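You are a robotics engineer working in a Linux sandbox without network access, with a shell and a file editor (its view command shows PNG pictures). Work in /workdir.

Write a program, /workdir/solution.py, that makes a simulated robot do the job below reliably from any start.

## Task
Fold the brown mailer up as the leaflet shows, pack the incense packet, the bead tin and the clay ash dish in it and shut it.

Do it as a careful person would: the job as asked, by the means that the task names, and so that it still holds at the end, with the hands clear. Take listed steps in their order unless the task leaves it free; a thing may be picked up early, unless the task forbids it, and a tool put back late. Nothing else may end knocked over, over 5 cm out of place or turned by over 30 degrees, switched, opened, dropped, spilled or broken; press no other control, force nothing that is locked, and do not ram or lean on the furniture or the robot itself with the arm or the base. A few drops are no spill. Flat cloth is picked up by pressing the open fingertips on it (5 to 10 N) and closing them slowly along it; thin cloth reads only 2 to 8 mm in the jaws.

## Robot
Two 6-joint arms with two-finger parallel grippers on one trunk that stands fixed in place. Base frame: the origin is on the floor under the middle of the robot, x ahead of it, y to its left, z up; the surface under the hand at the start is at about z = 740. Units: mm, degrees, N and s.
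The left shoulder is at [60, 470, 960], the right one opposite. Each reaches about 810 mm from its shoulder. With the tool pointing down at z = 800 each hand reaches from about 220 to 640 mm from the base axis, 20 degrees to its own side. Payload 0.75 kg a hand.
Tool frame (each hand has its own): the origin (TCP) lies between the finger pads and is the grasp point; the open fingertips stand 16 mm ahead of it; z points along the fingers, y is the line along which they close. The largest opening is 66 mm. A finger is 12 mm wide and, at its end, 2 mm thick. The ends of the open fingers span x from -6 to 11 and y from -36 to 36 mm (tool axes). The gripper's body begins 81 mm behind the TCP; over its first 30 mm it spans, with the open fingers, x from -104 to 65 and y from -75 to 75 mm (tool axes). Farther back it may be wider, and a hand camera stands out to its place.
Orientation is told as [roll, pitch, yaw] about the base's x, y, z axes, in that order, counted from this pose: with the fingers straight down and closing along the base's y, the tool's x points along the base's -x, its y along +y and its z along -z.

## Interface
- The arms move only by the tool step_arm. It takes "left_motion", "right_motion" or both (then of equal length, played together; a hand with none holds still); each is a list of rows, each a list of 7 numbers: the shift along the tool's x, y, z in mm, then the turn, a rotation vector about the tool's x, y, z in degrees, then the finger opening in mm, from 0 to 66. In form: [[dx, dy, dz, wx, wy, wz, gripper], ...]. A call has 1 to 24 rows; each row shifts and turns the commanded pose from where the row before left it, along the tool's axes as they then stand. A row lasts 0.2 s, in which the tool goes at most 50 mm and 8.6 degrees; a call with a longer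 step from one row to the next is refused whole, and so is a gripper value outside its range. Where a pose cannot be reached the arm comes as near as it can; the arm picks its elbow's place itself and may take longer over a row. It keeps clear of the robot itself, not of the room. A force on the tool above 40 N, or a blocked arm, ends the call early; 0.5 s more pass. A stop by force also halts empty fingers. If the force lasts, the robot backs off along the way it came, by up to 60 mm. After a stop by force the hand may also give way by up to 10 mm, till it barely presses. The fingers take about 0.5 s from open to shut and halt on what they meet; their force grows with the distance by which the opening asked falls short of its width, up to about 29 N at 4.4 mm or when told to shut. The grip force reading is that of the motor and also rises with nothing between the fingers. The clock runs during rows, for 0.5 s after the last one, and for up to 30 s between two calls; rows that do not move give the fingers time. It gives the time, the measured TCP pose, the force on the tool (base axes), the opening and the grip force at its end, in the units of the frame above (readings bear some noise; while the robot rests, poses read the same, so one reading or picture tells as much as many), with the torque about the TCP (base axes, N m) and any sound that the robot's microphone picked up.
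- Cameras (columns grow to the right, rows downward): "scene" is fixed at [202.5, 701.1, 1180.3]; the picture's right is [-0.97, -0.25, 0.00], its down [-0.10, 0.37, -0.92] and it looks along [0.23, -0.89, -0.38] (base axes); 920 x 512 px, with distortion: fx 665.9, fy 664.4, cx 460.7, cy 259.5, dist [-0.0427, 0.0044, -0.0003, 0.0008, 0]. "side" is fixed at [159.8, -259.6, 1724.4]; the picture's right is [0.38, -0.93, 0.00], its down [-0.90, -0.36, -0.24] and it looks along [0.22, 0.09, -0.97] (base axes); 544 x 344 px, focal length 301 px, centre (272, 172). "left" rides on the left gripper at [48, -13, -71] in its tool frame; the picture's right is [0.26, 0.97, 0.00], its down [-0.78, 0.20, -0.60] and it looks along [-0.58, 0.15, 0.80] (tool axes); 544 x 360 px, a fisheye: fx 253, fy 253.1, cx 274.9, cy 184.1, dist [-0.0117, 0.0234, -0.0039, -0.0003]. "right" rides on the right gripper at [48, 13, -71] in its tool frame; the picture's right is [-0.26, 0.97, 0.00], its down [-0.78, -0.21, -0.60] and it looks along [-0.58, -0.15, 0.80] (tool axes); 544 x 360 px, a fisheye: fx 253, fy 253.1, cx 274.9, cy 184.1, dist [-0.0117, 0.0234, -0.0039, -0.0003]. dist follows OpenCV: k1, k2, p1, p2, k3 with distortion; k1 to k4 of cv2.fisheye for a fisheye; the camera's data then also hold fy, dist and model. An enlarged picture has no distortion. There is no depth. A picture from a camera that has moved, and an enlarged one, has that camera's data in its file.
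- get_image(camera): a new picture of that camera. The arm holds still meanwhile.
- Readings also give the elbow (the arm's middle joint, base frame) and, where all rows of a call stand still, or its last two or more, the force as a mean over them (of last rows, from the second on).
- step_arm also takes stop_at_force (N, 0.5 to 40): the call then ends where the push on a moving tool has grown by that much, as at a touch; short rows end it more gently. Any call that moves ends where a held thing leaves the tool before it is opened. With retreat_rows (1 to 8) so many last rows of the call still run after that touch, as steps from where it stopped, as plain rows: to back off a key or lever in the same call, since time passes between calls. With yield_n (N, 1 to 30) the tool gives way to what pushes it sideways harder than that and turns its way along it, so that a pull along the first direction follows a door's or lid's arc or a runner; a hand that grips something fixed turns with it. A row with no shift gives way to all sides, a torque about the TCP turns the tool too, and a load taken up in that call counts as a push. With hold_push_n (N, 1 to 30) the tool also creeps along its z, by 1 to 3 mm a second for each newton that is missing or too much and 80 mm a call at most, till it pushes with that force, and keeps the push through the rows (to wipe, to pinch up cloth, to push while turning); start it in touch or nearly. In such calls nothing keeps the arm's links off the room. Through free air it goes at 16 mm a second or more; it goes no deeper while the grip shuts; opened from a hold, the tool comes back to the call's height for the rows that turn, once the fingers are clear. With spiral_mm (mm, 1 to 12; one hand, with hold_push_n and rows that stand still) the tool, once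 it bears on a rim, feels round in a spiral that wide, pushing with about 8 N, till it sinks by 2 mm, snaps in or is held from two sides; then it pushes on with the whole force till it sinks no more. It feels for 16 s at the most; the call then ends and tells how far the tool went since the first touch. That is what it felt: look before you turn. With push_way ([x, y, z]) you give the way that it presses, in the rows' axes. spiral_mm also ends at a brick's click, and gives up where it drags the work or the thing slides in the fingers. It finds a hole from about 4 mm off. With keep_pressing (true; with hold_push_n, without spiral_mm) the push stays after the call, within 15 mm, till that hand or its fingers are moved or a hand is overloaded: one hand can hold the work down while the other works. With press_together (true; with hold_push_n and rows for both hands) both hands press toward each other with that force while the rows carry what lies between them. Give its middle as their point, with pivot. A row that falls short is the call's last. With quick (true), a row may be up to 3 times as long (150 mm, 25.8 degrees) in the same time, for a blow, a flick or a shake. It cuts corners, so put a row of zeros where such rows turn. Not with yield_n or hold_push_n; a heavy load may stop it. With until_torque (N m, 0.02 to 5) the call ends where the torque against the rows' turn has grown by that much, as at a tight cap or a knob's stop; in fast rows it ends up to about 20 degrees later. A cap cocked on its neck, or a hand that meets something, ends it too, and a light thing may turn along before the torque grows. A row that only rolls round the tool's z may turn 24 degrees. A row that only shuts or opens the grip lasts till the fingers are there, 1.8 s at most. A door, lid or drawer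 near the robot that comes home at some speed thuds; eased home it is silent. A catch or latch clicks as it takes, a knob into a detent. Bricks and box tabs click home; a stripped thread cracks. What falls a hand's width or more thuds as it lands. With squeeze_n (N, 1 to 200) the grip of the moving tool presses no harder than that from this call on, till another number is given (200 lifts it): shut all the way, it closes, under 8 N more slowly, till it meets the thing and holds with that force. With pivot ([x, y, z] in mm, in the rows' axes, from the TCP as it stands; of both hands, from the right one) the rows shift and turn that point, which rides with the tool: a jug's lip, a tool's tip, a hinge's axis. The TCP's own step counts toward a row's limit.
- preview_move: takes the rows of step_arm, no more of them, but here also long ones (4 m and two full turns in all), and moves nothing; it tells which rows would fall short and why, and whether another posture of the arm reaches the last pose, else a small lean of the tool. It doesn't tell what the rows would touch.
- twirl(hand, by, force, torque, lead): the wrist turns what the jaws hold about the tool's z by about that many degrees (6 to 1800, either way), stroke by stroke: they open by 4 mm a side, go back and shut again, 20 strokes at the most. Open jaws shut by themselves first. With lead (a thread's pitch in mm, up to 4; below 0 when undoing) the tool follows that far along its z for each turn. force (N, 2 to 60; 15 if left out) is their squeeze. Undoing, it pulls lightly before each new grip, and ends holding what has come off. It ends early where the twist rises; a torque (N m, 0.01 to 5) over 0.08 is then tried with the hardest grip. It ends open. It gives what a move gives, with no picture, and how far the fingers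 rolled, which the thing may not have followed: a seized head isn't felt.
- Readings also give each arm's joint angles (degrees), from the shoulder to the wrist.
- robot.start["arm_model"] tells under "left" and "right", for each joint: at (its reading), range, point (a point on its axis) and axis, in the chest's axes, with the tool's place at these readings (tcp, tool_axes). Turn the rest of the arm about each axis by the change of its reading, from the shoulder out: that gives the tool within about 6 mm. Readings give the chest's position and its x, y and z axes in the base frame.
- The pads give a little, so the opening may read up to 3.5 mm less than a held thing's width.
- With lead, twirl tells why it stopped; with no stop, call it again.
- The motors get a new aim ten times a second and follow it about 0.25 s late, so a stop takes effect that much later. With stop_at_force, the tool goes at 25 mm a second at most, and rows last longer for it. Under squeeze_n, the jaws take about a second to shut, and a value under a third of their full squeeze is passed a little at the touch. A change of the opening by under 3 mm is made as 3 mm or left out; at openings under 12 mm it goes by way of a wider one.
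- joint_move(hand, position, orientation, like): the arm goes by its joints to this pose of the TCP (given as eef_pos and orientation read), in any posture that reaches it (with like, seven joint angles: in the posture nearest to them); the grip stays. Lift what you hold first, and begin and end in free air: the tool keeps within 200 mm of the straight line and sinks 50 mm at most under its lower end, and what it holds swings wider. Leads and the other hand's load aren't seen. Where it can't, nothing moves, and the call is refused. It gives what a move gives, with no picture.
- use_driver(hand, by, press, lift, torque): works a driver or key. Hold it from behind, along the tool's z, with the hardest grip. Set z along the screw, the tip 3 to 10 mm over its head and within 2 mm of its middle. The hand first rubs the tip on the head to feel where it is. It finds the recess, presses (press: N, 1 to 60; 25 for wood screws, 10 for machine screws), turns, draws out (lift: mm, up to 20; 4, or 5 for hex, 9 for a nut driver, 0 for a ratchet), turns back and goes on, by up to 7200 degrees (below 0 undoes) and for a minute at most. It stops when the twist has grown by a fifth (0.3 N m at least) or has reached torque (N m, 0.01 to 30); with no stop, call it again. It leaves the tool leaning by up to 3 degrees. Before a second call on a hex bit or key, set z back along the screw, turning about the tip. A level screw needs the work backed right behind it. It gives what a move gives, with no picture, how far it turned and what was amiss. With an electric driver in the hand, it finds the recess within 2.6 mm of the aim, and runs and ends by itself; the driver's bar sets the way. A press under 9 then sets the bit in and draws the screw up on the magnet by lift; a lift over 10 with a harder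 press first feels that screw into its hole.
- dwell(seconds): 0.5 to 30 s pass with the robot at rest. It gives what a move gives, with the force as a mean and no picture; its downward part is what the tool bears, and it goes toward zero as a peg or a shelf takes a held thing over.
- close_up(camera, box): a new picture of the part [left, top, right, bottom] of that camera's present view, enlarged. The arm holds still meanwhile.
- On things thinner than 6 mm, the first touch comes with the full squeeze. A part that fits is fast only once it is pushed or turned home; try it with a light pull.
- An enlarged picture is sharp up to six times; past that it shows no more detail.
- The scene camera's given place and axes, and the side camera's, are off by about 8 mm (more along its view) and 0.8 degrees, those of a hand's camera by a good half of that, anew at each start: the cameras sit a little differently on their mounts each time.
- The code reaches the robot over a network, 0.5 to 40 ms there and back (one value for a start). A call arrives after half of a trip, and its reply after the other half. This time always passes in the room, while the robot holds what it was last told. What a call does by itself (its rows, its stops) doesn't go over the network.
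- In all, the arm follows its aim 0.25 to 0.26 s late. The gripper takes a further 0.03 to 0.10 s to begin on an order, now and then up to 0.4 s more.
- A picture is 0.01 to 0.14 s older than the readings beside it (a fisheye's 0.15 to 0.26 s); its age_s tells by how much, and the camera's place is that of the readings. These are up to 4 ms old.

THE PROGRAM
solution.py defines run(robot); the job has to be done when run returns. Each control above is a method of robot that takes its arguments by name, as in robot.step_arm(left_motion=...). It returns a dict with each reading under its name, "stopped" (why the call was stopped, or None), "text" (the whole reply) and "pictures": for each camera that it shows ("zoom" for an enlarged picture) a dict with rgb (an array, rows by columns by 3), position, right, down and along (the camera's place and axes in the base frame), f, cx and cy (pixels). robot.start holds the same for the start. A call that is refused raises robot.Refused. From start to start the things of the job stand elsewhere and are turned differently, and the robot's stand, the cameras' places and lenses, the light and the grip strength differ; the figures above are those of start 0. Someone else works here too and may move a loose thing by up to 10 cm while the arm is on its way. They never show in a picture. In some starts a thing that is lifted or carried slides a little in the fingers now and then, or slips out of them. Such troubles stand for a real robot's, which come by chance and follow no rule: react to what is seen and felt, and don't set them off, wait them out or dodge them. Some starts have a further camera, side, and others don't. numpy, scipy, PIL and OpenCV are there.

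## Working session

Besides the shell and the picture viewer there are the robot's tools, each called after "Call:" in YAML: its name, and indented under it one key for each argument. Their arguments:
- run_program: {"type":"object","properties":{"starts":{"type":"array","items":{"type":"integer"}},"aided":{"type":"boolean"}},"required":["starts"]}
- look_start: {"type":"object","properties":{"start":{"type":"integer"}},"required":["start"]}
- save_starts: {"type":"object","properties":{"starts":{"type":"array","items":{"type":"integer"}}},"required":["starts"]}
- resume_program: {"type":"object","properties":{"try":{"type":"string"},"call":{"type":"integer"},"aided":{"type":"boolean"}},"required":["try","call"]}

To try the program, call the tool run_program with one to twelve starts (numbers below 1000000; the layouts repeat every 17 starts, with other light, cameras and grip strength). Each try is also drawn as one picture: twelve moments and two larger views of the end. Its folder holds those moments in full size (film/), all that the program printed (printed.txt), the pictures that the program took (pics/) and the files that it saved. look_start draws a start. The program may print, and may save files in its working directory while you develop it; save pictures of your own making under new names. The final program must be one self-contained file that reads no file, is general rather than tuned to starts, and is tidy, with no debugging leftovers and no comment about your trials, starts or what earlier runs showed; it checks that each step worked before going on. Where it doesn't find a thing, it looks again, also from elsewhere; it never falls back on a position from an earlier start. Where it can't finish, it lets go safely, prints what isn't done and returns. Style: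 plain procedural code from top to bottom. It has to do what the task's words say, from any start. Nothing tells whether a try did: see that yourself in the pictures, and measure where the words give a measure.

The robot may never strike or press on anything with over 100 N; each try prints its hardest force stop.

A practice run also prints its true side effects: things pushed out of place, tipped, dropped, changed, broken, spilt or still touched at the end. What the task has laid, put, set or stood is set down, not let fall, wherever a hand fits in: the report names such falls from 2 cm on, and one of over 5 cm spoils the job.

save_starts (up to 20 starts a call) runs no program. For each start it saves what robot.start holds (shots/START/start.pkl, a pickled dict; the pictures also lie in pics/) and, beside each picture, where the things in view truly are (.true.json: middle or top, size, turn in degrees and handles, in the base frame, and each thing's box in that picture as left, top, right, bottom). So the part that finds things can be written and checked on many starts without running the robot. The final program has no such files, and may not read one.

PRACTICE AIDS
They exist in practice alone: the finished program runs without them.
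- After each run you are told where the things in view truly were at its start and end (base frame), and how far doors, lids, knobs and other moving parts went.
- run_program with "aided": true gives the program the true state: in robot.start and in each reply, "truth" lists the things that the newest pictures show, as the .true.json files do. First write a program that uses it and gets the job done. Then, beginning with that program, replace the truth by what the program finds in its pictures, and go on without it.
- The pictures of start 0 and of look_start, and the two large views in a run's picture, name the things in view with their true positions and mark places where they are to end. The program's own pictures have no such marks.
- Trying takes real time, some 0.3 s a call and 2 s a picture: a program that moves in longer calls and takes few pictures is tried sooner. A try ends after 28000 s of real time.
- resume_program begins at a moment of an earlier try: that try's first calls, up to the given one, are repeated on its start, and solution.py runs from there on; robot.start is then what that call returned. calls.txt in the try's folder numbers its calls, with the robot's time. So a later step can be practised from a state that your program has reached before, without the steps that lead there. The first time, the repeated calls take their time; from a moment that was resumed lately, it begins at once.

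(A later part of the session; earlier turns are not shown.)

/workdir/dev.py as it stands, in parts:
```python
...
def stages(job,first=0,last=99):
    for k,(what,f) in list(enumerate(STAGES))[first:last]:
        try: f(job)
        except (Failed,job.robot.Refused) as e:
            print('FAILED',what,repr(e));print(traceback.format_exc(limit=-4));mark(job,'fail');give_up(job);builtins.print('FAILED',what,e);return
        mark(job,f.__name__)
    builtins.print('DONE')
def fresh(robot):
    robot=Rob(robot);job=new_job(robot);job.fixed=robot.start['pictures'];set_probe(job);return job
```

```bash
cd /workdir; cat pack.py steps.py
```

```text
from work import *

# ---------------------------------------------------------------- finding and carrying the things

TABLE_VIEWS = [((255, 230, 340), (410, 310)), ((400, 130, 340), (440, 330)), ((400, 300, 300), (570, 300)),
               ((330, 300, 330), (330, 470)), ((420, 190, 330), (600, 120)), ((400, 220, 340), (330, 60))]
GRIP_HEIGHT = 11.5


def table_view(job, hand, eye, target):
    """A picture of a part of the table on a hand's own side."""
    mirror = np.array([1, -SIDE[hand], 1])
    return view_from(job, hand, mirror * eye + TABLE * Z, mirror * [*target, TABLE]).camera


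def find_things(job, names, hands=tuple(SIDE)):
    """Look over the table from one place after another till the named things have been seen."""
    best = {}
    for eye, target in TABLE_VIEWS:
        for hand in hands:
            job.table_views.append(table_view(job, hand, eye, target))
            for thing in (spot_thing(job.table_views[-1], name, MAP) for name in names):
                if thing.score > (best[thing.name].score if thing.name in best else 0.62):
                    best[thing.name] = thing
        if len(best) == len(names):
            job.things.update(best)
            job.probe(("things", best))
            return
    raise Failed("could not find the " + " and the ".join(set(names) - set(best)))


def in_mailer_frame(job, points):
    return (points - job.origin) @ job.frame


def hand_for(job, thing):
    return "left" if thing.place[1] > 20 else "right"


def gripping(place, R, grip):
    """The pose in which the pads lie on either side of a low thing that stands at a place."""
    return place + GRIP_HEIGHT * Z + 7 * R[:, 2], R, grip


def packing_axes(lean, tilt=0.0):
    """Tool axes in the mailer's frame: closing from side to side, leaning away from the standing lid."""
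    return turn(Y, tilt) @ turn(X, lean) @ tool(-Z, X, Y)


def grip_axes(job, hand, thing, lean):
    """Of the ways to grip a thing across its width, one that suits the arm and keeps the hand off what is around."""
    mailer = cKDTree(mailer_points(job))

    def strain(R):
        joints = [tip_joints(hand, gripping(thing.place + up * Z, R, 0)[0], R) for up in (0, 85)]
        if any(q is None for q in joints):
            return 1e6
        points = hand_points(hand, joints, 66).reshape(-1, 3)
        low = points[points[:, 2] < TABLE + 145]
        return (sum(map(discomfort, joints)) ** 2 / 6 + abs(joints[0][5] + 60) / 12
                + (-SIDE[hand] * (low[:, 1] - thing.place[1])).max() / 2 + max(low[:, 0].max() - 630, 0)
                + 3 * max(175 - points[:, 0].min(), 0)
                + 10 * max(28 - mailer.query(low[low[:, 2] > TABLE + 25])[0].min(), 0))

    yaws = thing.yaw + np.array([90, 270]) if thing.name == "incense packet" else np.arange(0, 360, 15)
    return min((turn(Z, yaw) @ packing_axes(lean) for yaw in yaws), key=strain)


def pick(job, name, lean):
    """Pick a thing up from the table, after a last look at it from just above; gives the hand that holds it."""
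    for _ in range(8):
        thing = job.things[name]
        hand = hand_for(job, thing)
        R = grip_axes(job, hand, thing, lean)
        p = gripping(thing.place, R, 66)[0]
        if np.linalg.norm(aim_pose(job, hand)[0] - p) > 70:
            travel(job, hand, p + 95 * Z, R, 66)
        travel(job, hand, p + 42 * Z, R, 66, rest=2)
        seen = spot_thing(hand_view(job, hand).camera, name, patch(thing.place, 170, CELL))
        job.probe(("seen", seen))
        if seen.score < 0.5:
            travel(job, hand, p + 95 * Z, R)
            find_things(job, [name], (hand, OTHER[hand]))
            continue
        job.things[name], twist = seen, (seen.yaw - thing.yaw + 90) % 180 - 90
        if np.linalg.norm(seen.place - thing.place) > 12 or abs(twist) > 10:
            continue
        R = turn(Z, twist) @ R
        p, grip = gripping(seen.place, R, 66)[0], seen.width + 14
        arrive(job, hand, line_path(job, hand, [(p + 26 * Z, R, grip), (p + 2 * Z, R, grip)], 12))
        if tip_pose(job, hand)[0][2] < p[2] + 7:
            play(job, {hand: line_path(job, hand, [(p, R, grip)] + [(p, R, 0)] * 6)}, squeeze_n=18)
            job.probe("shut")
            if abs(job.reply[hand + "_opening"] + 1.5 - seen.width) < 4:
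                job.carrying = True
                return hand
        play(job, {hand: line_path(job, hand, [(p, R, 66)] * 3 + [(p + 42 * Z, R, 66)])}, squeeze_n=200)
    raise Failed("could not get hold of the " + name)


def set_down(job, hand, p, R, grip):
    """Lower the carried thing the last bit, till it stands, and open the fingers; gives how high it came to stand."""
    play(job, {hand: line_path(job, hand, [(p, R, 0), (p, R, 0, -4 * Z)], 5)})
    height = tip_pose(job, hand)[0][2] - p[2]
    job.probe(("set", height, job.reply[hand + "_opening"]))
    if height > THING_HEIGHT + 6:
        raise Failed("what the %s hand carries does not come down" % hand)
    job.carrying = False
    play(job, {hand: line_path(job, hand, [(p, R, grip, -2 * Z), (p, R, grip), (p, R, grip)])}, squeeze_n=200)
    return height


def put_down(job, hand, name, place, R):
    """Carry a thing to a place on the table and set it down there."""
    p = gripping(place, R, 0)[0]
    travel(job, hand, p + 40 * Z, R, 0)
    arrive(job, hand, line_path(job, hand, [(p + 4 * Z, R, 0)], 14))
    set_down(job, hand, p, R, SIZES[name][1] + 14)
    play(job, {hand: line_path(job, hand, [(p + 95 * Z, R, job.arm[hand].grip)])})
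    job.things[name].place = place


def handle(job, name, lean, deliver):
    """Pick a thing up and deliver it; where that fails, put it back. Gives whether all went well."""
    hand = pick(job, name, lean)
    p, R = aim_pose(job, hand)
    try:
        try:
            play(job, {hand: line_path(job, hand, [(p + 40 * Z, R, 0)], 14)})
            deliver(hand)
            return True
        except Failed as trouble:
            if isinstance(trouble, Slipped) or not job.carrying:
                raise
            print("Putting the %s back: %s" % (name, trouble))
            p, R_now = aim_pose(job, hand)
            play(job, {hand: line_path(job, hand, [(p - max(TABLE + 100 - p[2], 0) * R_now[:, 2], R_now, 0)])})
            put_down(job, hand, name, job.things[name].place, R)
    except Slipped:
        print("The %s has slipped out of the fingers." % name)
        job.carrying = False
        back_off(job)
    return False


# ---------------------------------------------------------------- room to work

WORK_LIE = np.array([368.0, 36, -90])


def work_area(lie):
    """Points of the table that the blank covers at a lie, or over which the hands work low down."""
    grid = patch(np.zeros(3), 350, 10.0).reshape(-1, 3)
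    x, y = np.abs(grid[:, 0]), grid[:, 1]
    origin, frame = lie_frame(lie)
    return origin + grid[(x <= 240) & (np.abs(y) <= 110) | (np.abs(y + 10) <= 30) | (x <= 140) & (y > 0) & (y < 290)] @ frame.T


def swept_area(job, lie):
    """Points of the table over which the flat blank slides on its way to a lie."""
    points = in_mailer_frame(job, mailer_points(job))
    return np.concatenate([origin + points @ frame.T for origin, frame in map(lie_frame, np.linspace(job.lie, lie, 24))])


def radius(name):
    return np.hypot(*SIZES[name]) / 2 if name == "incense packet" else 25


def free_place(job, thing, lie, needed):
    """The nearest place beside the lid's lie where the table is bare and out of the way."""
    origin, frame = lie_frame(lie)
    side, reach = SIDE[hand_for(job, thing)], radius(thing.name) + 12
    places = [origin + frame @ [side * x, y, 0] for x in range(180, 301, 10) for y in range(70, 211, 10)]
    others = [other for other in job.things.values() if other is not thing]
    bare = [(camera, colours(camera)["brown"]) for camera in job.table_views]
    for place in sorted(places, key=lambda place: np.linalg.norm(place - thing.place)):
        around = patch(place, reach, 6.0).reshape(-1, 3)
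        around = around[(np.linalg.norm(around - place, axis=1) < reach)
                        & (np.linalg.norm(around - thing.place, axis=1) > radius(thing.name) + 15)]
        if needed.query(place)[0] > reach + 3 \
                and all(np.linalg.norm(place - other.place) > reach + radius(other.name) + 12 for other in others) \
                and np.max([from_above(camera, brown, around) for camera, brown in bare], 0).min(initial=1) > 0.3:
            return place
    raise Failed("there is no room to put the %s aside" % thing.name)


def make_room(job, needed):
    """Put aside the things that lie on some needed points of the table."""
    for name in SIZES:
        for _ in range(5):
            if cKDTree(needed).query(job.things[name].place)[0] > radius(name) + 6:
                break
            place = free_place(job, job.things[name], WORK_LIE, cKDTree(np.r_[needed, work_area(WORK_LIE)]))
            if not handle(job, name, 0, lambda hand: put_down(job, hand, name, place, aim_pose(job, hand)[1])):
                find_things(job, [name])
        else:
            raise Failed("could not put the %s aside" % name)


# ---------------------------------------------------------------- packing

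def put_in(job, hand, name, x, y, lean):
    """Set the carried thing on the mailer's floor; at an end, where the hand does not fit, shove it the last part."""
    R, grip, s = packing_axes(lean), SIZES[name][1] + 7, np.sign(x)
    p, back = gripping(np.array([np.clip(x, -12, 12), y, CARD]), R, 0)[0], R[:, 2] / R[2, 2]
    here, R_here = aim_pose(job, hand)
    play(job, {hand: line_path(job, hand, [(here + 50 * Z, R_here, 0)])})
    travel(job, hand, *placed_station(job, p + 85 * back + 12 * Z, R, 0)[:3])
    job.probe("over")
    arrive(job, hand, box_path(job, hand, [(p + 70 * back, R, 0), (p + 5 * back, R, 0)], 16))
    if set_down(job, hand, *placed_station(job, p, R, grip)[:3]) < 9 and abs(x) > 12:
        near, way = p - s * grip / 2 * X + 2 * Z, (x - p[0] + 3.5 * s) * X
        stations = [finger_at(near + share * way, packing_axes(lean, -s * tilt), s * X, min(grip, most))
                    for share, tilt, most in ((0.15, 6, 66), (0.5, 14, 66), (0.8, 21, 52), (1, 25, 46), (0.88, 25, 46))]
        move(job, hand, stations[:-1], step=8)
        insist(job, hand)
        job.probe("shoved")
        move(job, hand, stations[-1:])
    p, R = box_pose(job, hand)
    leave(job, hand, -95 * R[:, 2])


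PACKING = [("incense packet", -50, -1, 13), ("bead tin", 50, 22, 27), ("clay ash dish", 8, -15, 5)]
from pack import *

# ---------------------------------------------------------------- the job, step by step

def persist(job, what, hinges, step, *args):
    """Repeat a step till it reports success; after trouble, back off and look afresh at the hinges it works on."""
    for _ in range(3):
        try:
            if step(job, *args):
                return
            print("Not yet done: " + what)
        except Failed as trouble:
            print("Not yet done: %s (%s)" % (what, trouble))
            back_off(job)
            look(job, "right" if "right" in args else "left", *hinges)
    raise Failed("could not " + what)


def folded(job, hand, least, **expected):
    """Look whether some hinges, which should now stand at given angles, stand at some least angle."""
    expected = {name.replace("_", " "): angle for name, angle in expected.items()}
    job.angles.update(expected)
    look(job, hand, *expected)
    return all(job.angles[name] >= least for name in expected)


def in_place(job, *slack):
    return np.all(np.abs(job.lie - WORK_LIE) <= slack)


def get_bearings(job):
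    """Find the flat blank, and on it calibrate both arms."""
    pictures = list(job.robot.start["pictures"].values())
    for eye, target in TABLE_VIEWS[1:4]:
        set_lie(job, max(map(search_blank, pictures))[1])
        job.lies.append(job.lie)
        park(job, *SIDE)
        if all(survey(job, hand, range(8)) >= 3 for hand in SIDE):
            calibrate(job)
            return
        pictures = [table_view(job, hand, eye, target) for hand in SIDE]
    raise Failed("could not find the mailer")


def lay_out(job):
    """Clear a place in front of the robot and slide the flat blank there, square to the arms."""
    find_things(job, list(SIZES))
    for attempt in range(5):
        if in_place(job, 5, 7, 2.5):
            make_room(job, work_area(job.lie))
            return
        make_room(job, swept_area(job, WORK_LIE))
        drag(job, WORK_LIE + 0.07 * (WORK_LIE - job.lie))
        job.lies.append(job.lie)
        park(job, *SIDE)
        for hand in SIDE:
            survey(job, hand, range(attempt % 2, 8, 2))
        calibrate(job)
        job.probe(("dragged", job.lie))
    raise Failed("could not slide the mailer into reach")


def keep_in_place(job):
    """Slide the mailer back by its outer walls, if it has crept away."""
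    for _ in range(2):
        if not in_place(job, 8, 14, 5):
            for hand in SIDE:
                hold(job, hand, hold_outer_wall, alone=False)
            slide(job, WORK_LIE)
            look(job, "left")


def recentre(job):
    """Slide the open box back by its sides, if it has crept away."""
    if not in_place(job, 10, 10, 5):
        for hand in SIDE:
            hold(job, hand, hold_side, alone=False)
        slide(job, WORK_LIE)
        look(job, "left")


def loosen_inner_wall(job, hand):
    hold(job, OTHER[hand], hold_outer_wall if hand == "right" else hold_back_wall)
    if pry(job, hand, (165 * SIDE[hand], 0), SIDE[hand] * X, 58.4, 38):
        job.angles[hand + " inner"] = 14
        return True
    return folded(job, hand, 9, **{hand + " inner": 0})


def loosen_front_wall(job):
    hold(job, "right", hold_back_wall)
    if pry(job, "left", (-40, -58.5), -Y, 58.5, 50):
        job.angles["front"] = 18
        return True
    return folded(job, "left", 12, front=0)


def loosen_back_wall(job):
    if job.angles.get("back", 0) < 15:
        hold(job, "right", hold_back_wall)
        tip_base(job)
    return folded(job, "left", 15, front=22, back=35)


def stand_front_wall(job):
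    keep_in_place(job)
    hold(job, "right", hold_outer_wall)
    raise_front_wall(job, np.clip(job.angles["front"] - 2, 15, 60))
    return folded(job, "left", 76, front=87)


def half_raise_back_wall(job):
    keep_in_place(job)
    hold(job, "right", hold_outer_wall)
    lift_back_wall(job)
    return folded(job, "left", 45, back=52)


def stand_back_wall(job):
    keep_in_place(job)
    hold(job, "right", hold_outer_wall)
    raise_back_wall(job, min(job.angles["back"] + 6, 70))
    return folded(job, "left", 76, back=87)


def turn_in_ears(job, hand):
    keep_in_place(job)
    if job.holds.get(OTHER[hand]) is not hold_outer_wall:
        hold(job, OTHER[hand], hold_outer_wall)
        look(job, hand)
    ears = {"%s %s ear" % (hand, wall): wall for wall in ("front", "back")}
    for name, wall in ears.items():
        if job.angles[name] < 72:
            fold_ear(job, hand, wall, 86)
            job.angles[name] = 87
    job.angles.update(front=82, back=78)
    return folded(job, hand, 72, **{name: job.angles[name] for name in ears})


def square_walls(job):
    """Folding the ears bends their walls outward, and then the ears stand too high for the sides to go over them."""
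    if min(job.angles["front"], job.angles["back"]) < 85:
        hold(job, "right", hold_outer_wall)
        look(job, "left", "front", "back")
        for wall, square in (("front", square_front_wall), ("back", square_back_wall)):
            if job.angles[wall] < 86:
                square(job)
    return folded(job, "left", 85, front=88, back=88)


def stand_outer_wall(job, hand):
    hold(job, OTHER[hand], hold_floor if hand == "left" else hold_side)
    look(job, hand)
    if bent(job, hand) < 55:
        raise_side(job, hand)
        job.angles.update({hand + " top": 12, hand + " inner": 21})
    return folded(job, hand, 30, **{hand + " outer": 48})


def lock_side(job, hand):
    """Raise a side, roll its inner wall over the ears and click it home; the hand goes on holding it."""
    if hand == "left":
        persist(job, "square the walls", ["front", "back"], square_walls)
    if not stand_outer_wall(job, hand):
        return False
    clicks = job.clicks
    roll_side(job, hand)
    job.angles.update({hand + " outer": 52, hand + " top": 32, hand + " inner": 73})
    clamp_side(job, hand)
    job.holds[hand] = hold_side
    seat_side(job, hand, clicks)
    done = {"outer": 90, "top": 83, "inner": 97, "front ear": 90, "back ear": 90}
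    job.angles.update({hand + " " + part: angle for part, angle in done.items()})
    job.firm.update(hand + " " + part for part in done)
    return True


def packed(job, hand, name):
    """Look whether a thing lies in the box; gives its place there, or None."""
    thing = spot_thing(look(job, hand), name, patch(job.origin + CARD * Z, 110, CELL))
    place = in_mailer_frame(job, thing.place)
    job.probe(("packed", name, place, thing.score))
    return place if thing.score > 0.45 and np.all(np.abs(place[:2]) < (72, 42)) else None


def pack_things(job):
    """Set the three things on the box's floor, side by side and clear of where the wings and the flap will come."""
    mirror = 1
    for name, x, y, lean in PACKING:
        for _ in range(5):
            recentre(job)
            park(job, *SIDE)
            handle(job, name, lean, lambda hand: put_in(job, hand, name, mirror * x, y, lean))
            park(job, *SIDE)
            place = packed(job, "left", name)
            if place is not None:
                break
            print("The %s is not in the mailer yet." % name)
            park(job, *SIDE)
            find_things(job, [name])
        else:
            raise Failed("could not pack the " + name)
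        if name == PACKING[0][0] and place[0] * x < 0:
            mirror = -1


def turn_in_wing(job, hand):
    park(job, *SIDE)
    hold(job, OTHER[hand], hold_lid)
    look(job, hand)
    fold_wing(job, hand)
    done = folded(job, hand, 86, **{hand + " wing": 95})
    let_go(job, OTHER[hand])
    return done


def turn_in_flap(job):
    park(job, *SIDE)
    look(job, "right")
    hold(job, "right", hold_side_top)
    look(job, "left")
    fold_flap(job, "left")
    return folded(job, "left", 42, flap=54)


def shut_lid(job):
    if job.holds.get("right") is not hold_side_top:
        hold(job, "right", hold_side_top)
        look(job, "left", "lid")
    tuck_flap(job)
    close_lid(job)
    job.holds["left"] = hold_down
    for hand in ("right", "left"):
        let_go(job, hand)
    job.angles["flap"] = 88
    park(job, *SIDE)
    return folded(job, "left", 85, lid=91)


def raise_walls(job):
    for hand in ("right", "left"):
        persist(job, "pry up the %s inner wall" % hand, [hand + " inner"], loosen_inner_wall, hand)
    persist(job, "pry up the front wall", ["front"], loosen_front_wall)
    persist(job, "bring the back wall off the table", ["front", "back"], loosen_back_wall)
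    persist(job, "raise the front wall", ["front"], stand_front_wall)
    persist(job, "lift the back wall", ["back"], half_raise_back_wall)
    persist(job, "raise the back wall", ["back"], stand_back_wall)


def fold_ears(job):
    for hand in SIDE:
        persist(job, "fold the %s ears in" % hand, [hand + " front ear", hand + " back ear"], turn_in_ears, hand)


def roll_sides(job):
    for hand in SIDE:
        persist(job, "roll and lock the %s side" % hand, [hand + " outer", "front", "back"], lock_side, hand)
    slide(job, WORK_LIE - [0, 6, 0])
    park(job, *SIDE)
    look(job, "right")


def fold_wings(job):
    recentre(job)
    for hand in SIDE:
        persist(job, "fold the %s wing" % hand, [hand + " wing"], turn_in_wing, hand)


def shut(job):
    persist(job, "fold the tuck flap", ["flap"], turn_in_flap)
    persist(job, "shut the lid", ["lid", "flap"], shut_lid)
    park(job, *SIDE)


STAGES = [("find the mailer", get_bearings), ("lay it out", lay_out), ("raise its front and back", raise_walls),
          ("fold its ears in", fold_ears), ("roll and lock its sides", roll_sides), ("pack it", pack_things),
          ("fold its wings", fold_wings), ("shut it", shut)]


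def give_up(job):
    """Let go safely; what cannot be set down is kept in the fingers rather than dropped."""
    try:
        if job.lie is not None and not job.carrying:
            back_off(job)
    except (Failed, job.robot.Refused) as trouble:
        print("The hands could not be taken clear: %s." % trouble)


def run(robot):
    job = new_job(robot)
    for number, (_, stage) in enumerate(STAGES):
        try:
            stage(job)
        except (Failed, robot.Refused) as trouble:
            give_up(job)
            print("Stopped: %s. Not done: %s." % (trouble, "; ".join(what for what, _ in STAGES[number:])))
            return
    print("The mailer is folded, packed and shut.")
```

```bash
cd /workdir; cat > solution.py <<'E'
import sys; sys.path.insert(0,'/workdir')
from dev import *
def run(robot):
    stages(fresh(robot))
E
python3 -c "import dev"
```

```text
(no output)
```

Call:
run_program:
  starts: [0,1,2,3,4,6,7,8,9,10]
  aided: true

```text
start 0: the program ran to its end; ended at 822 s after 438 calls; force stops 0; side effects: incense packet was let fall 4 cm into its place; picture: runs/079_start0/film.png
truly, at the start (base frame, mm): brown mailer middle [348.0, -112.0, 741.0], turned -73.0 degrees; incense packet middle [291.0, -353.0, 749.0], turned -23.0 degrees; brown mailer inside top [352.0, -111.0, 743.0], turned -73.0 degrees; bead tin middle [506.0, 200.0, 749.0], turned -76.0 degrees; clay ash dish middle [519.0, -359.0, 748.0], turned -7.0 degrees; clay bough middle [425.0, -505.0, 784.0], turned 0.0 degrees; clay trunk middle [370.0, -563.0, 810.0], turned -90.0 degrees; clay wreath middle [467.0, -563.0, 809.0], turned 0.0 degrees; brown mailer left wall top middle [300.0, 41.0, 741.0], turned to 0.0 degrees (shut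 90.0, open 0.0); brown mailer left back ear middle [394.0, 22.0, 741.0], turned to 0.0 degrees (shut 90.0, open 0.0); brown mailer left outer wall middle [310.0, 7.0, 741.0], turned to -0.0 degrees (shut 90.0, open 0.0); brown mailer left inner wall middle [290.0, 73.0, 741.0], turned to 0.0 degrees (shut 90.0, open 0.0); pegged painting block middle [425.0, -535.0, 756.0], turned -90.0 degrees; brown mailer right inner wall middle [406.0, -297.0, 741.0], turned to 0.0 degrees (shut 90.0, open 0.0); brown mailer left lid wing middle [478.0, 39.0, 741.0], turned to 0.0 degrees (shut 90.0, open 0.0); brown mailer left front ear middle [234.0, -28.0, 741.0], turned to -0.0 degrees (shut 90.0, open 0.0)
truly, at the end (base frame, mm): brown mailer middle [391.0, 51.0, 741.0], turned -82.0 degrees; incense packet middle [404.0, 50.0, 752.0], turned -158.0 degrees; brown mailer inside top [395.0, 51.0, 743.0], turned -82.0 degrees; bead tin middle [526.0, 230.0, 749.0], turned -76.0 degrees; clay ash dish middle [519.0, -359.0, 748.0], turned -7.0 degrees; brown mailer left lid wing middle [429.0, 162.0, 857.0], turned to 0.1 degrees (shut 90.0, open 0.0); brown mailer left wall top middle [379.0, 140.0, 805.0], turned to 82.2 degrees (shut 90.0, open 0.0); brown mailer left front ear middle [349.0, 136.0, 772.0], turned to 89.5 degrees (shut 90.0, open 0.0); brown mailer left outer wall middle [378.0, 144.0, 773.0], turned to 89.6 degrees (shut 90.0, open 0.0); brown mailer left inner wall middle [379.0, 136.0, 774.0], turned to 97.1 degrees (shut 90.0, open 0.0); brown mailer tuck flap middle [416.0, 54.0, 915.0], turned to 76.7 degrees (shut 90.0, open 0.0); brown mailer left back ear middle [408.0, 144.0, 772.0], turned to 89.5 degrees (shut 90.0, open 0.0); brown mailer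 lid middle [443.0, 58.0, 857.0], turned to 0.3 degrees (shut 90.0, open 0.0); clay bough middle [425.0, -505.0, 784.0], turned 0.0 degrees; brown mailer right lid wing middle [457.0, -46.0, 857.0], turned to 0.7 degrees (shut 90.0, open 0.0); brown mailer right wall top middle [403.0, -39.0, 805.0], turned to 82.3 degrees (shut 90.0, open 0.0)
truly, parts that move: brown mailer left wall top turns from 90 (shut) to 0 (open) degrees: 0 at the start, -0.7 to 98.9 on the way, 82.2 at the end; brown mailer left back ear turns from 90 (shut) to 0 (open) degrees: 0 at the start, -32.2 to 145.9 on the way, 89.5 at the end; brown mailer left outer wall turns from 90 (shut) to 0 (open) degrees: -0 at the start, -0.2 to 90.4 on the way, 89.6 at the end; brown mailer left inner wall turns from 90 (shut) to 0 (open) degrees: 0 at the start, 0 to 109.3 on the way, 97.1 at the end; brown mailer right inner wall turns from 90 (shut) to 0 (open) degrees: 0 at the start, 0 to 102 on the way, 96.9 at the end; brown mailer left lid wing turns from 90 (shut) to 0 (open) degrees: 0 at the start, 0 to 0.1 on the way, 0.1 at the end; brown mailer left front ear turns from 90 (shut) to 0 (open) degrees: -0 at the start, -29.8 to 149.2 on the way, 89.5 at the end; brown mailer right front ear turns from 90 (shut) to 0 (open) degrees: -0 at the start, -29.8 to 143.9 on the way, 89.5 at the end
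The incense packet is not in the mailer yet.
FAILED pack it the left hand fell short of its place

start 1: the program ran to its end; ended at 1221 s after 643 calls; force stops 0; side effects: none; picture: runs/079_start1/film.png
truly, at the start (base frame, mm): brown mailer middle [376.0, -113.0, 741.0], turned -66.0 degrees; incense packet middle [413.0, -413.0, 749.0], turned -134.0 degrees; brown mailer inside top [380.0, -112.0, 743.0], turned -66.0 degrees; bead tin middle [515.0, 221.0, 749.0], turned 30.0 degrees; clay ash dish middle [558.0, -275.0, 748.0], turned -139.0 degrees; brown mailer left outer wall middle [325.0, 1.0, 741.0], turned to -0.0 degrees (shut 90.0, open 0.0); brown mailer left wall top middle [310.0, 32.0, 741.0], turned to 0.0 degrees (shut 90.0, open 0.0); brown mailer left back ear middle [406.0, 25.0, 741.0], turned to 0.0 degrees (shut 90.0, open 0.0); brown mailer left inner wall middle [296.0, 64.0, 741.0], turned to 0.0 degrees (shut 90.0, open 0.0); brown mailer left front ear middle [253.0, -44.0, 741.0], turned to -0.0 degrees (shut 90.0, open 0.0); brown mailer left lid wing middle [487.0, 53.0, 741.0], turned to 0.0 degrees (shut 90.0, open 0.0); brown mailer back wall middle [454.0, -78.0, 741.0], turned to -0.0 degrees (shut 90.0, open 0.0); brown mailer front wall middle [298.0, -148.0, 741.0], turned to 0.0 degrees (shut 90.0, open 0.0); brown mailer lid middle [530.0, -43.0, 741.0], turned to -0.0 degrees (shut 90.0, open 0.0); clay bough middle [475.0, -505.0, 784.0], turned 0.0 degrees; brown mailer right inner wall middle [456.0, -290.0, 741.0], turned to 0.0 degrees (shut 90.0, open 0.0)
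truly, at the end (base frame, mm): brown mailer middle [374.0, 34.0, 741.0], turned -92.0 degrees; incense packet middle [380.0, 82.0, 752.0], turned -8.0 degrees; brown mailer inside top [378.0, 34.0, 743.0], turned -92.0 degrees; bead tin middle [391.0, -23.0, 752.0], turned -84.0 degrees; clay ash dish middle [360.0, 24.0, 751.0], turned -95.0 degrees; brown mailer left wall top middle [377.0, 124.0, 805.0], turned to 82.1 degrees (shut 90.0, open 0.0); brown mailer left front ear middle [347.0, 125.0, 772.0], turned to 89.5 degrees (shut 90.0, open 0.0); brown mailer left outer wall middle [377.0, 127.0, 773.0], turned to 89.6 degrees (shut 90.0, open 0.0); brown mailer left inner wall middle [377.0, 120.0, 774.0], turned to 97.2 degrees (shut 90.0, open 0.0); brown mailer left lid wing middle [378.0, 114.0, 779.0], turned to 94.2 degrees (shut 90.0, open 0.0); brown mailer left back ear middle [407.0, 123.0, 771.0], turned to 89.5 degrees (shut 90.0, open 0.0); brown mailer right wall top middle [371.0, -56.0, 805.0], turned to 80.1 degrees (shut 90.0, open 0.0); brown mailer lid middle [374.0, 34.0, 802.0], turned to 91.3 degrees (shut 90.0, open 0.0); brown mailer right front ear middle [340.0, -55.0, 772.0], turned to 89.5 degrees (shut 90.0, open 0.0); brown mailer right outer wall middle [371.0, -60.0, 773.0], turned to 89.6 degrees (shut 90.0, open 0.0); brown mailer right inner wall middle [371.0, -53.0, 775.0], turned to 99.1 degrees (shut 90.0, open 0.0)
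truly, parts that move: brown mailer left outer wall turns from 90 (shut) to 0 (open) degrees: -0 at the start, -0.5 to 90.4 on the way, 89.6 at the end; brown mailer left wall top turns from 90 (shut) to 0 (open) degrees: 0 at the start, -0.6 to 99 on the way, 82.1 at the end; brown mailer left back ear turns from 90 (shut) to 0 (open) degrees: 0 at the start, -32.4 to 147.8 on the way, 89.5 at the end; brown mailer left inner wall turns from 90 (shut) to 0 (open) degrees: 0 at the start, 0 to 110.1 on the way, 97.2 at the end; brown mailer left front ear turns from 90 (shut) to 0 (open) degrees: -0 at the start, -38.7 to 148.7 on the way, 89.5 at the end; brown mailer left lid wing turns from 90 (shut) to 0 (open) degrees: 0 at the start, -1 to 158.7 on the way, 94.2 at the end; brown mailer back wall turns from 90 (shut) to 0 (open) degrees: -0 at the start, -0.1 to 100.2 on the way, 91.2 at the end; brown mailer front wall turns from 90 (shut) to 0 (open) degrees: 0 at the start, 0 to 151.4 on the way, 89.2 at the end
DONE

start 2: the program ran to its end; ended at 1167 s after 636 calls; force stops 0; side effects: none; picture: runs/079_start2/film.png
truly, at the start (base frame, mm): brown mailer middle [361.0, 95.0, 741.0], turned -79.0 degrees; incense packet middle [426.0, -223.0, 749.0], turned -178.0 degrees; brown mailer inside top [365.0, 96.0, 743.0], turned -79.0 degrees; bead tin middle [434.0, 375.0, 749.0], turned 172.0 degrees; clay ash dish middle [540.0, -129.0, 748.0], turned 169.0 degrees; brown mailer left outer wall middle [338.0, 218.0, 741.0], turned to -0.0 degrees (shut 90.0, open 0.0); brown mailer left back ear middle [423.0, 223.0, 741.0], turned to 0.0 degrees (shut 90.0, open 0.0); brown mailer left wall top middle [331.0, 252.0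, 741.0], turned to 0.0 degrees (shut 90.0, open 0.0); brown mailer right inner wall middle [397.0, -95.0, 741.0], turned to 0.0 degrees (shut 90.0, open 0.0); brown mailer back wall middle [445.0, 111.0, 741.0], turned to -0.0 degrees (shut 90.0, open 0.0); brown mailer right wall top middle [391.0, -62.0, 741.0], turned to 0.0 degrees (shut 90.0, open 0.0); brown mailer left inner wall middle [325.0, 286.0, 741.0], turned to 0.0 degrees (shut 90.0, open 0.0); brown mailer left front ear middle [257.0, 191.0, 741.0], turned to -0.0 degrees (shut 90.0, open 0.0); brown mailer right front ear middle [300.0, -32.0, 741.0], turned to -0.0 degrees (shut 90.0, open 0.0); brown mailer right outer wall middle [384.0, -28.0, 741.0], turned to -0.0 degrees (shut 90.0, open 0.0); brown mailer front wall middle [277.0, 79.0, 741.0], turned to 0.0 degrees (shut 90.0, open 0.0)
truly, at the end (base frame, mm): brown mailer middle [377.0, 33.0, 741.0], turned -91.0 degrees; incense packet middle [378.0, 85.0, 752.0], turned -4.0 degrees; brown mailer inside top [381.0, 33.0, 743.0], turned -91.0 degrees; clay ash dish middle [359.0, 26.0, 751.0], turned -106.0 degrees; clay trunk middle [420.0, -413.0, 810.0], turned -90.0 degrees; brown mailer left wall top middle [379.0, 124.0, 805.0], turned to 81.9 degrees (shut 90.0, open 0.0); clay bough middle [475.0, -355.0, 784.0], turned 0.0 degrees; brown mailer left front ear middle [348.0, 124.0, 772.0], turned to 89.5 degrees (shut 90.0, open 0.0); brown mailer left outer wall middle [379.0, 127.0, 773.0], turned to 89.6 degrees (shut 90.0, open 0.0); brown mailer left inner wall middle [379.0, 120.0, 774.0], turned to 97.4 degrees (shut 90.0, open 0.0); brown mailer left lid wing middle [380.0, 113.0, 779.0], turned to 95.7 degrees (shut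 90.0, open 0.0); brown mailer left back ear middle [408.0, 123.0, 771.0], turned to 89.5 degrees (shut 90.0, open 0.0); clay wreath middle [517.0, -413.0, 809.0], turned 0.0 degrees; pegged painting block middle [475.0, -385.0, 756.0], turned -90.0 degrees; brown mailer right wall top middle [374.0, -57.0, 805.0], turned to 82.2 degrees (shut 90.0, open 0.0); brown mailer right front ear middle [344.0, -56.0, 772.0], turned to 89.5 degrees (shut 90.0, open 0.0)
truly, parts that move: brown mailer left outer wall turns from 90 (shut) to 0 (open) degrees: -0 at the start, -0.9 to 90.4 on the way, 89.6 at the end; brown mailer left back ear turns from 90 (shut) to 0 (open) degrees: 0 at the start, -34.5 to 146.4 on the way, 89.5 at the end; brown mailer left wall top turns from 90 (shut) to 0 (open) degrees: 0 at the start, -0.9 to 98.9 on the way, 81.9 at the end; brown mailer right inner wall turns from 90 (shut) to 0 (open) degrees: 0 at the start, 0 to 103.2 on the way, 97.1 at the end; brown mailer back wall turns from 90 (shut) to 0 (open) degrees: -0 at the start, -0.1 to 92.5 on the way, 91.2 at the end; brown mailer right wall top turns from 90 (shut) to 0 (open) degrees: 0 at the start, -0.9 to 99.1 on the way, 82.2 at the end; brown mailer left inner wall turns from 90 (shut) to 0 (open) degrees: 0 at the start, 0 to 110.4 on the way, 97.4 at the end; brown mailer left front ear turns from 90 (shut) to 0 (open) degrees: -0 at the start, -30.9 to 148.1 on the way, 89.5 at the end
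Not yet done: pry up the front wall
The bead tin has slipped out of the fingers.
The bead tin is not in the mailer yet.
DONE

start 3: the program ran to its end; ended at 1244 s after 662 calls; force stops 0; side effects: none; picture: runs/079_start3/film.png
truly, at the start (base frame, mm): brown mailer middle [313.0, -116.0, 741.0], turned -90.0 degrees; incense packet middle [515.0, -301.0, 749.0], turned 11.0 degrees; brown mailer inside top [317.0, -116.0, 743.0], turned -90.0 degrees; bead tin middle [448.0, 181.0, 749.0], turned 47.0 degrees; clay ash dish middle [577.0, -416.0, 748.0], turned 150.0 degrees; brown mailer left wall top middle [313.0, 44.0, 741.0], turned to 0.0 degrees (shut 90.0, open 0.0); brown mailer left outer wall middle [313.0, 9.0, 741.0], turned to -0.0 degrees (shut 90.0, open 0.0); brown mailer left inner wall middle [313.0, 78.0, 741.0], turned to 0.0 degrees (shut 90.0, open 0.0); brown mailer left back ear middle [397.0, -2.0, 741.0], turned to 0.0 degrees (shut 90.0, open 0.0); clay trunk middle [420.0, -563.0, 810.0], turned -90.0 degrees; clay bough middle [475.0, -505.0, 784.0], turned 0.0 degrees; clay wreath middle [517.0, -563.0, 809.0], turned 0.0 degrees; brown mailer left front ear middle [229.0, -2.0, 741.0], turned to -0.0 degrees (shut 90.0, open 0.0); brown mailer left lid wing middle [483.0, -11.0, 741.0], turned to 0.0 degrees (shut 90.0, open 0.0); pegged painting block middle [475.0, -535.0, 756.0], turned -90.0 degrees; brown mailer back wall middle [399.0, -116.0, 741.0], turned to -0.0 degrees (shut 90.0, open 0.0)
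truly, at the end (base frame, mm): brown mailer middle [292.0, 44.0, 741.0], turned -78.0 degrees; incense packet middle [257.0, 6.0, 779.0], turned 12.0 degrees; brown mailer inside top [295.0, 45.0, 743.0], turned -78.0 degrees; bead tin middle [312.0, 70.0, 752.0], turned -33.0 degrees; clay ash dish middle [261.0, 54.0, 751.0], turned -141.0 degrees; brown mailer left lid wing middle [272.0, 122.0, 817.0], turned to 94.2 degrees (shut 90.0, open 0.0); brown mailer left wall top middle [273.0, 132.0, 805.0], turned to 84.3 degrees (shut 90.0, open 0.0); brown mailer left back ear middle [302.0, 138.0, 771.0], turned to 89.5 degrees (shut 90.0, open 0.0); brown mailer left outer wall middle [272.0, 135.0, 773.0], turned to 89.6 degrees (shut 90.0, open 0.0); brown mailer left inner wall middle [274.0, 128.0, 774.0], turned to 95.0 degrees (shut 90.0, open 0.0); brown mailer left front ear middle [243.0, 126.0, 772.0], turned to 89.5 degrees (shut 90.0, open 0.0); brown mailer lid middle [302.0, 46.0, 836.0], turned to 52.3 degrees (shut 90.0, open 0.0); brown mailer tuck flap middle [259.0, 37.0, 839.0], turned to 123.0 degrees (shut 90.0, open 0.0); brown mailer right lid wing middle [305.0, -36.0, 817.0], turned to 93.4 degrees (shut 90.0, open 0.0); brown mailer right wall top middle [310.0, -44.0, 805.0], turned to 81.9 degrees (shut 90.0, open 0.0); brown mailer right front ear middle [280.0, -51.0, 772.0], turned to 89.5 degrees (shut 90.0, open 0.0)
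truly, parts that move: brown mailer left wall top turns from 90 (shut) to 0 (open) degrees: 0 at the start, -0.9 to 98.9 on the way, 84.3 at the end; brown mailer left outer wall turns from 90 (shut) to 0 (open) degrees: -0 at the start, -0.2 to 90.4 on the way, 89.6 at the end; brown mailer left inner wall turns from 90 (shut) to 0 (open) degrees: 0 at the start, 0 to 101.7 on the way, 95 at the end; brown mailer left back ear turns from 90 (shut) to 0 (open) degrees: 0 at the start, -29.8 to 148 on the way, 89.5 at the end; brown mailer left front ear turns from 90 (shut) to 0 (open) degrees: -0 at the start, -30.6 to 147.1 on the way, 89.5 at the end; brown mailer left lid wing turns from 90 (shut) to 0 (open) degrees: 0 at the start, 0 to 161.6 on the way, 94.2 at the end; brown mailer back wall turns from 90 (shut) to 0 (open) degrees: -0 at the start, -0.1 to 92.5 on the way, 91.1 at the end; brown mailer right inner wall turns from 90 (shut) to 0 (open) degrees: 0 at the start, 0 to 110.3 on the way, 97.4 at the end
Not yet done: shut the lid
DONE

start 4: the program ran to its end; ended at 1353 s after 724 calls; force stops 0; side effects: order cones was dropped, not set down; incense packet was let fall 6 cm into its place; picture: runs/079_start4/film.png
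truly, at the start (base frame, mm): brown mailer middle [373.0, -67.0, 741.0], turned -77.0 degrees; incense packet middle [321.0, -357.0, 749.0], turned 145.0 degrees; brown mailer inside top [377.0, -66.0, 743.0], turned -77.0 degrees; bead tin middle [567.0, 291.0, 749.0], turned 32.0 degrees; clay ash dish middle [567.0, -237.0, 748.0], turned -143.0 degrees; brown mailer left outer wall middle [345.0, 55.0, 741.0], turned to -0.0 degrees (shut 90.0, open 0.0); brown mailer left wall top middle [337.0, 89.0, 741.0], turned to 0.0 degrees (shut 90.0, open 0.0); brown mailer left inner wall middle [329.0, 122.0, 741.0], turned to 0.0 degrees (shut 90.0, open 0.0); brown mailer left back ear middle [429.0, 63.0, 741.0], turned to 0.0 degrees (shut 90.0, open 0.0); brown mailer left front ear middle [265.0, 25.0, 741.0], turned to -0.0 degrees (shut 90.0, open 0.0); brown mailer right front ear middle [317.0, -197.0, 741.0], turned to -0.0 degrees (shut 90.0, open 0.0); brown mailer right wall top middle [410.0, -222.0, 741.0], turned to 0.0 degrees (shut 90.0, open 0.0); brown mailer right outer wall middle [402.0, -188.0, 741.0], turned to -0.0 degrees (shut 90.0, open 0.0); brown mailer right inner wall middle [418.0, -256.0, 741.0], turned to 0.0 degrees (shut 90.0, open 0.0); brown mailer back wall middle [457.0, -47.0, 741.0], turned to -0.0 degrees (shut 90.0, open 0.0); brown mailer front wall middle [290.0, -86.0, 741.0], turned to 0.0 degrees (shut 90.0, open 0.0)
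truly, at the end (base frame, mm): brown mailer middle [300.0, 43.0, 741.0], turned -73.0 degrees; incense packet middle [289.0, 20.0, 752.0], turned -163.0 degrees; brown mailer inside top [304.0, 44.0, 743.0], turned -73.0 degrees; bead tin middle [312.0, 95.0, 752.0], turned -5.0 degrees; clay ash dish middle [279.0, 59.0, 760.0], turned -87.0 degrees; brown mailer left wall top middle [274.0, 129.0, 805.0], turned to 81.9 degrees (shut 90.0, open 0.0); brown mailer left lid wing middle [274.0, 119.0, 788.0], turned to 93.8 degrees (shut 90.0, open 0.0); brown mailer left back ear middle [302.0, 138.0, 771.0], turned to 89.5 degrees (shut 90.0, open 0.0); brown mailer left outer wall middle [273.0, 132.0, 773.0], turned to 89.6 degrees (shut 90.0, open 0.0); clay trunk middle [420.0, -463.0, 810.0], turned -90.0 degrees; brown mailer left inner wall middle [275.0, 125.0, 774.0], turned to 97.4 degrees (shut 90.0, open 0.0); brown mailer left front ear middle [244.0, 120.0, 772.0], turned to 89.5 degrees (shut 90.0, open 0.0); clay bough middle [475.0, -405.0, 784.0], turned 0.0 degrees; brown mailer lid middle [301.0, 43.0, 811.0], turned to 81.4 degrees (shut 90.0, open 0.0); brown mailer right wall top middle [326.0, -43.0, 805.0], turned to 84.7 degrees (shut 90.0, open 0.0); pegged painting block middle [475.0, -435.0, 756.0], turned -90.0 degrees
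truly, parts that move: brown mailer left outer wall turns from 90 (shut) to 0 (open) degrees: -0 at the start, -0.2 to 90.4 on the way, 89.6 at the end; brown mailer left wall top turns from 90 (shut) to 0 (open) degrees: 0 at the start, -0.5 to 99 on the way, 81.9 at the end; brown mailer left inner wall turns from 90 (shut) to 0 (open) degrees: 0 at the start, 0 to 109.6 on the way, 97.4 at the end; brown mailer left back ear turns from 90 (shut) to 0 (open) degrees: 0 at the start, -31.2 to 148.4 on the way, 89.5 at the end; brown mailer left front ear turns from 90 (shut) to 0 (open) degrees: -0 at the start, -29.2 to 148.2 on the way, 89.5 at the end; brown mailer right front ear turns from 90 (shut) to 0 (open) degrees: -0 at the start, -29.2 to 150.2 on the way, 89.5 at the end; brown mailer right wall top turns from 90 (shut) to 0 (open) degrees: 0 at the start, -0.8 to 99.1 on the way, 84.7 at the end; brown mailer right outer wall turns from 90 (shut) to 0 (open) degrees: -0 at the start, -0.2 to 90.4 on the way, 89.6 at the end
Not yet done: pry up the front wall
Not yet done: shut the lid
Not yet done: shut the lid
Not yet done: shut the lid
FAILED shut it could not shut the lid

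start 6: the program ran to its end; ended at 1157 s after 621 calls; force stops 0; side effects: none; picture: runs/079_start6/film.png
truly, at the start (base frame, mm): brown mailer middle [374.0, -122.0, 741.0], turned -125.0 degrees; incense packet middle [333.0, -414.0, 749.0], turned 148.0 degrees; brown mailer inside top [377.0, -124.0, 743.0], turned -125.0 degrees; bead tin middle [441.0, 177.0, 749.0], turned 5.0 degrees; clay ash dish middle [485.0, -408.0, 748.0], turned 120.0 degrees; brown mailer left front ear middle [370.0, 20.0, 741.0], turned to -0.0 degrees (shut 90.0, open 0.0); brown mailer front wall middle [304.0, -73.0, 741.0], turned to 0.0 degrees (shut 90.0, open 0.0); brown mailer left outer wall middle [445.0, -19.0, 741.0], turned to -0.0 degrees (shut 90.0, open 0.0); brown mailer left wall top middle [465.0, 9.0, 741.0], turned to 0.0 degrees (shut 90.0, open 0.0); brown mailer left inner wall middle [485.0, 38.0, 741.0], turned to 0.0 degrees (shut 90.0, open 0.0); brown mailer left back ear middle [508.0, -76.0, 741.0], turned to 0.0 degrees (shut 90.0, open 0.0); brown mailer back wall middle [444.0, -171.0, 741.0], turned to -0.0 degrees (shut 90.0, open 0.0); brown mailer right front ear middle [240.0, -167.0, 741.0], turned to -0.0 degrees (shut 90.0, open 0.0); brown mailer right inner wall middle [263.0, -281.0, 741.0], turned to 0.0 degrees (shut 90.0, open 0.0); brown mailer right wall top middle [283.0, -253.0, 741.0], turned to 0.0 degrees (shut 90.0, open 0.0); brown mailer right back ear middle [378.0, -263.0, 741.0], turned to 0.0 degrees (shut 90.0, open 0.0)
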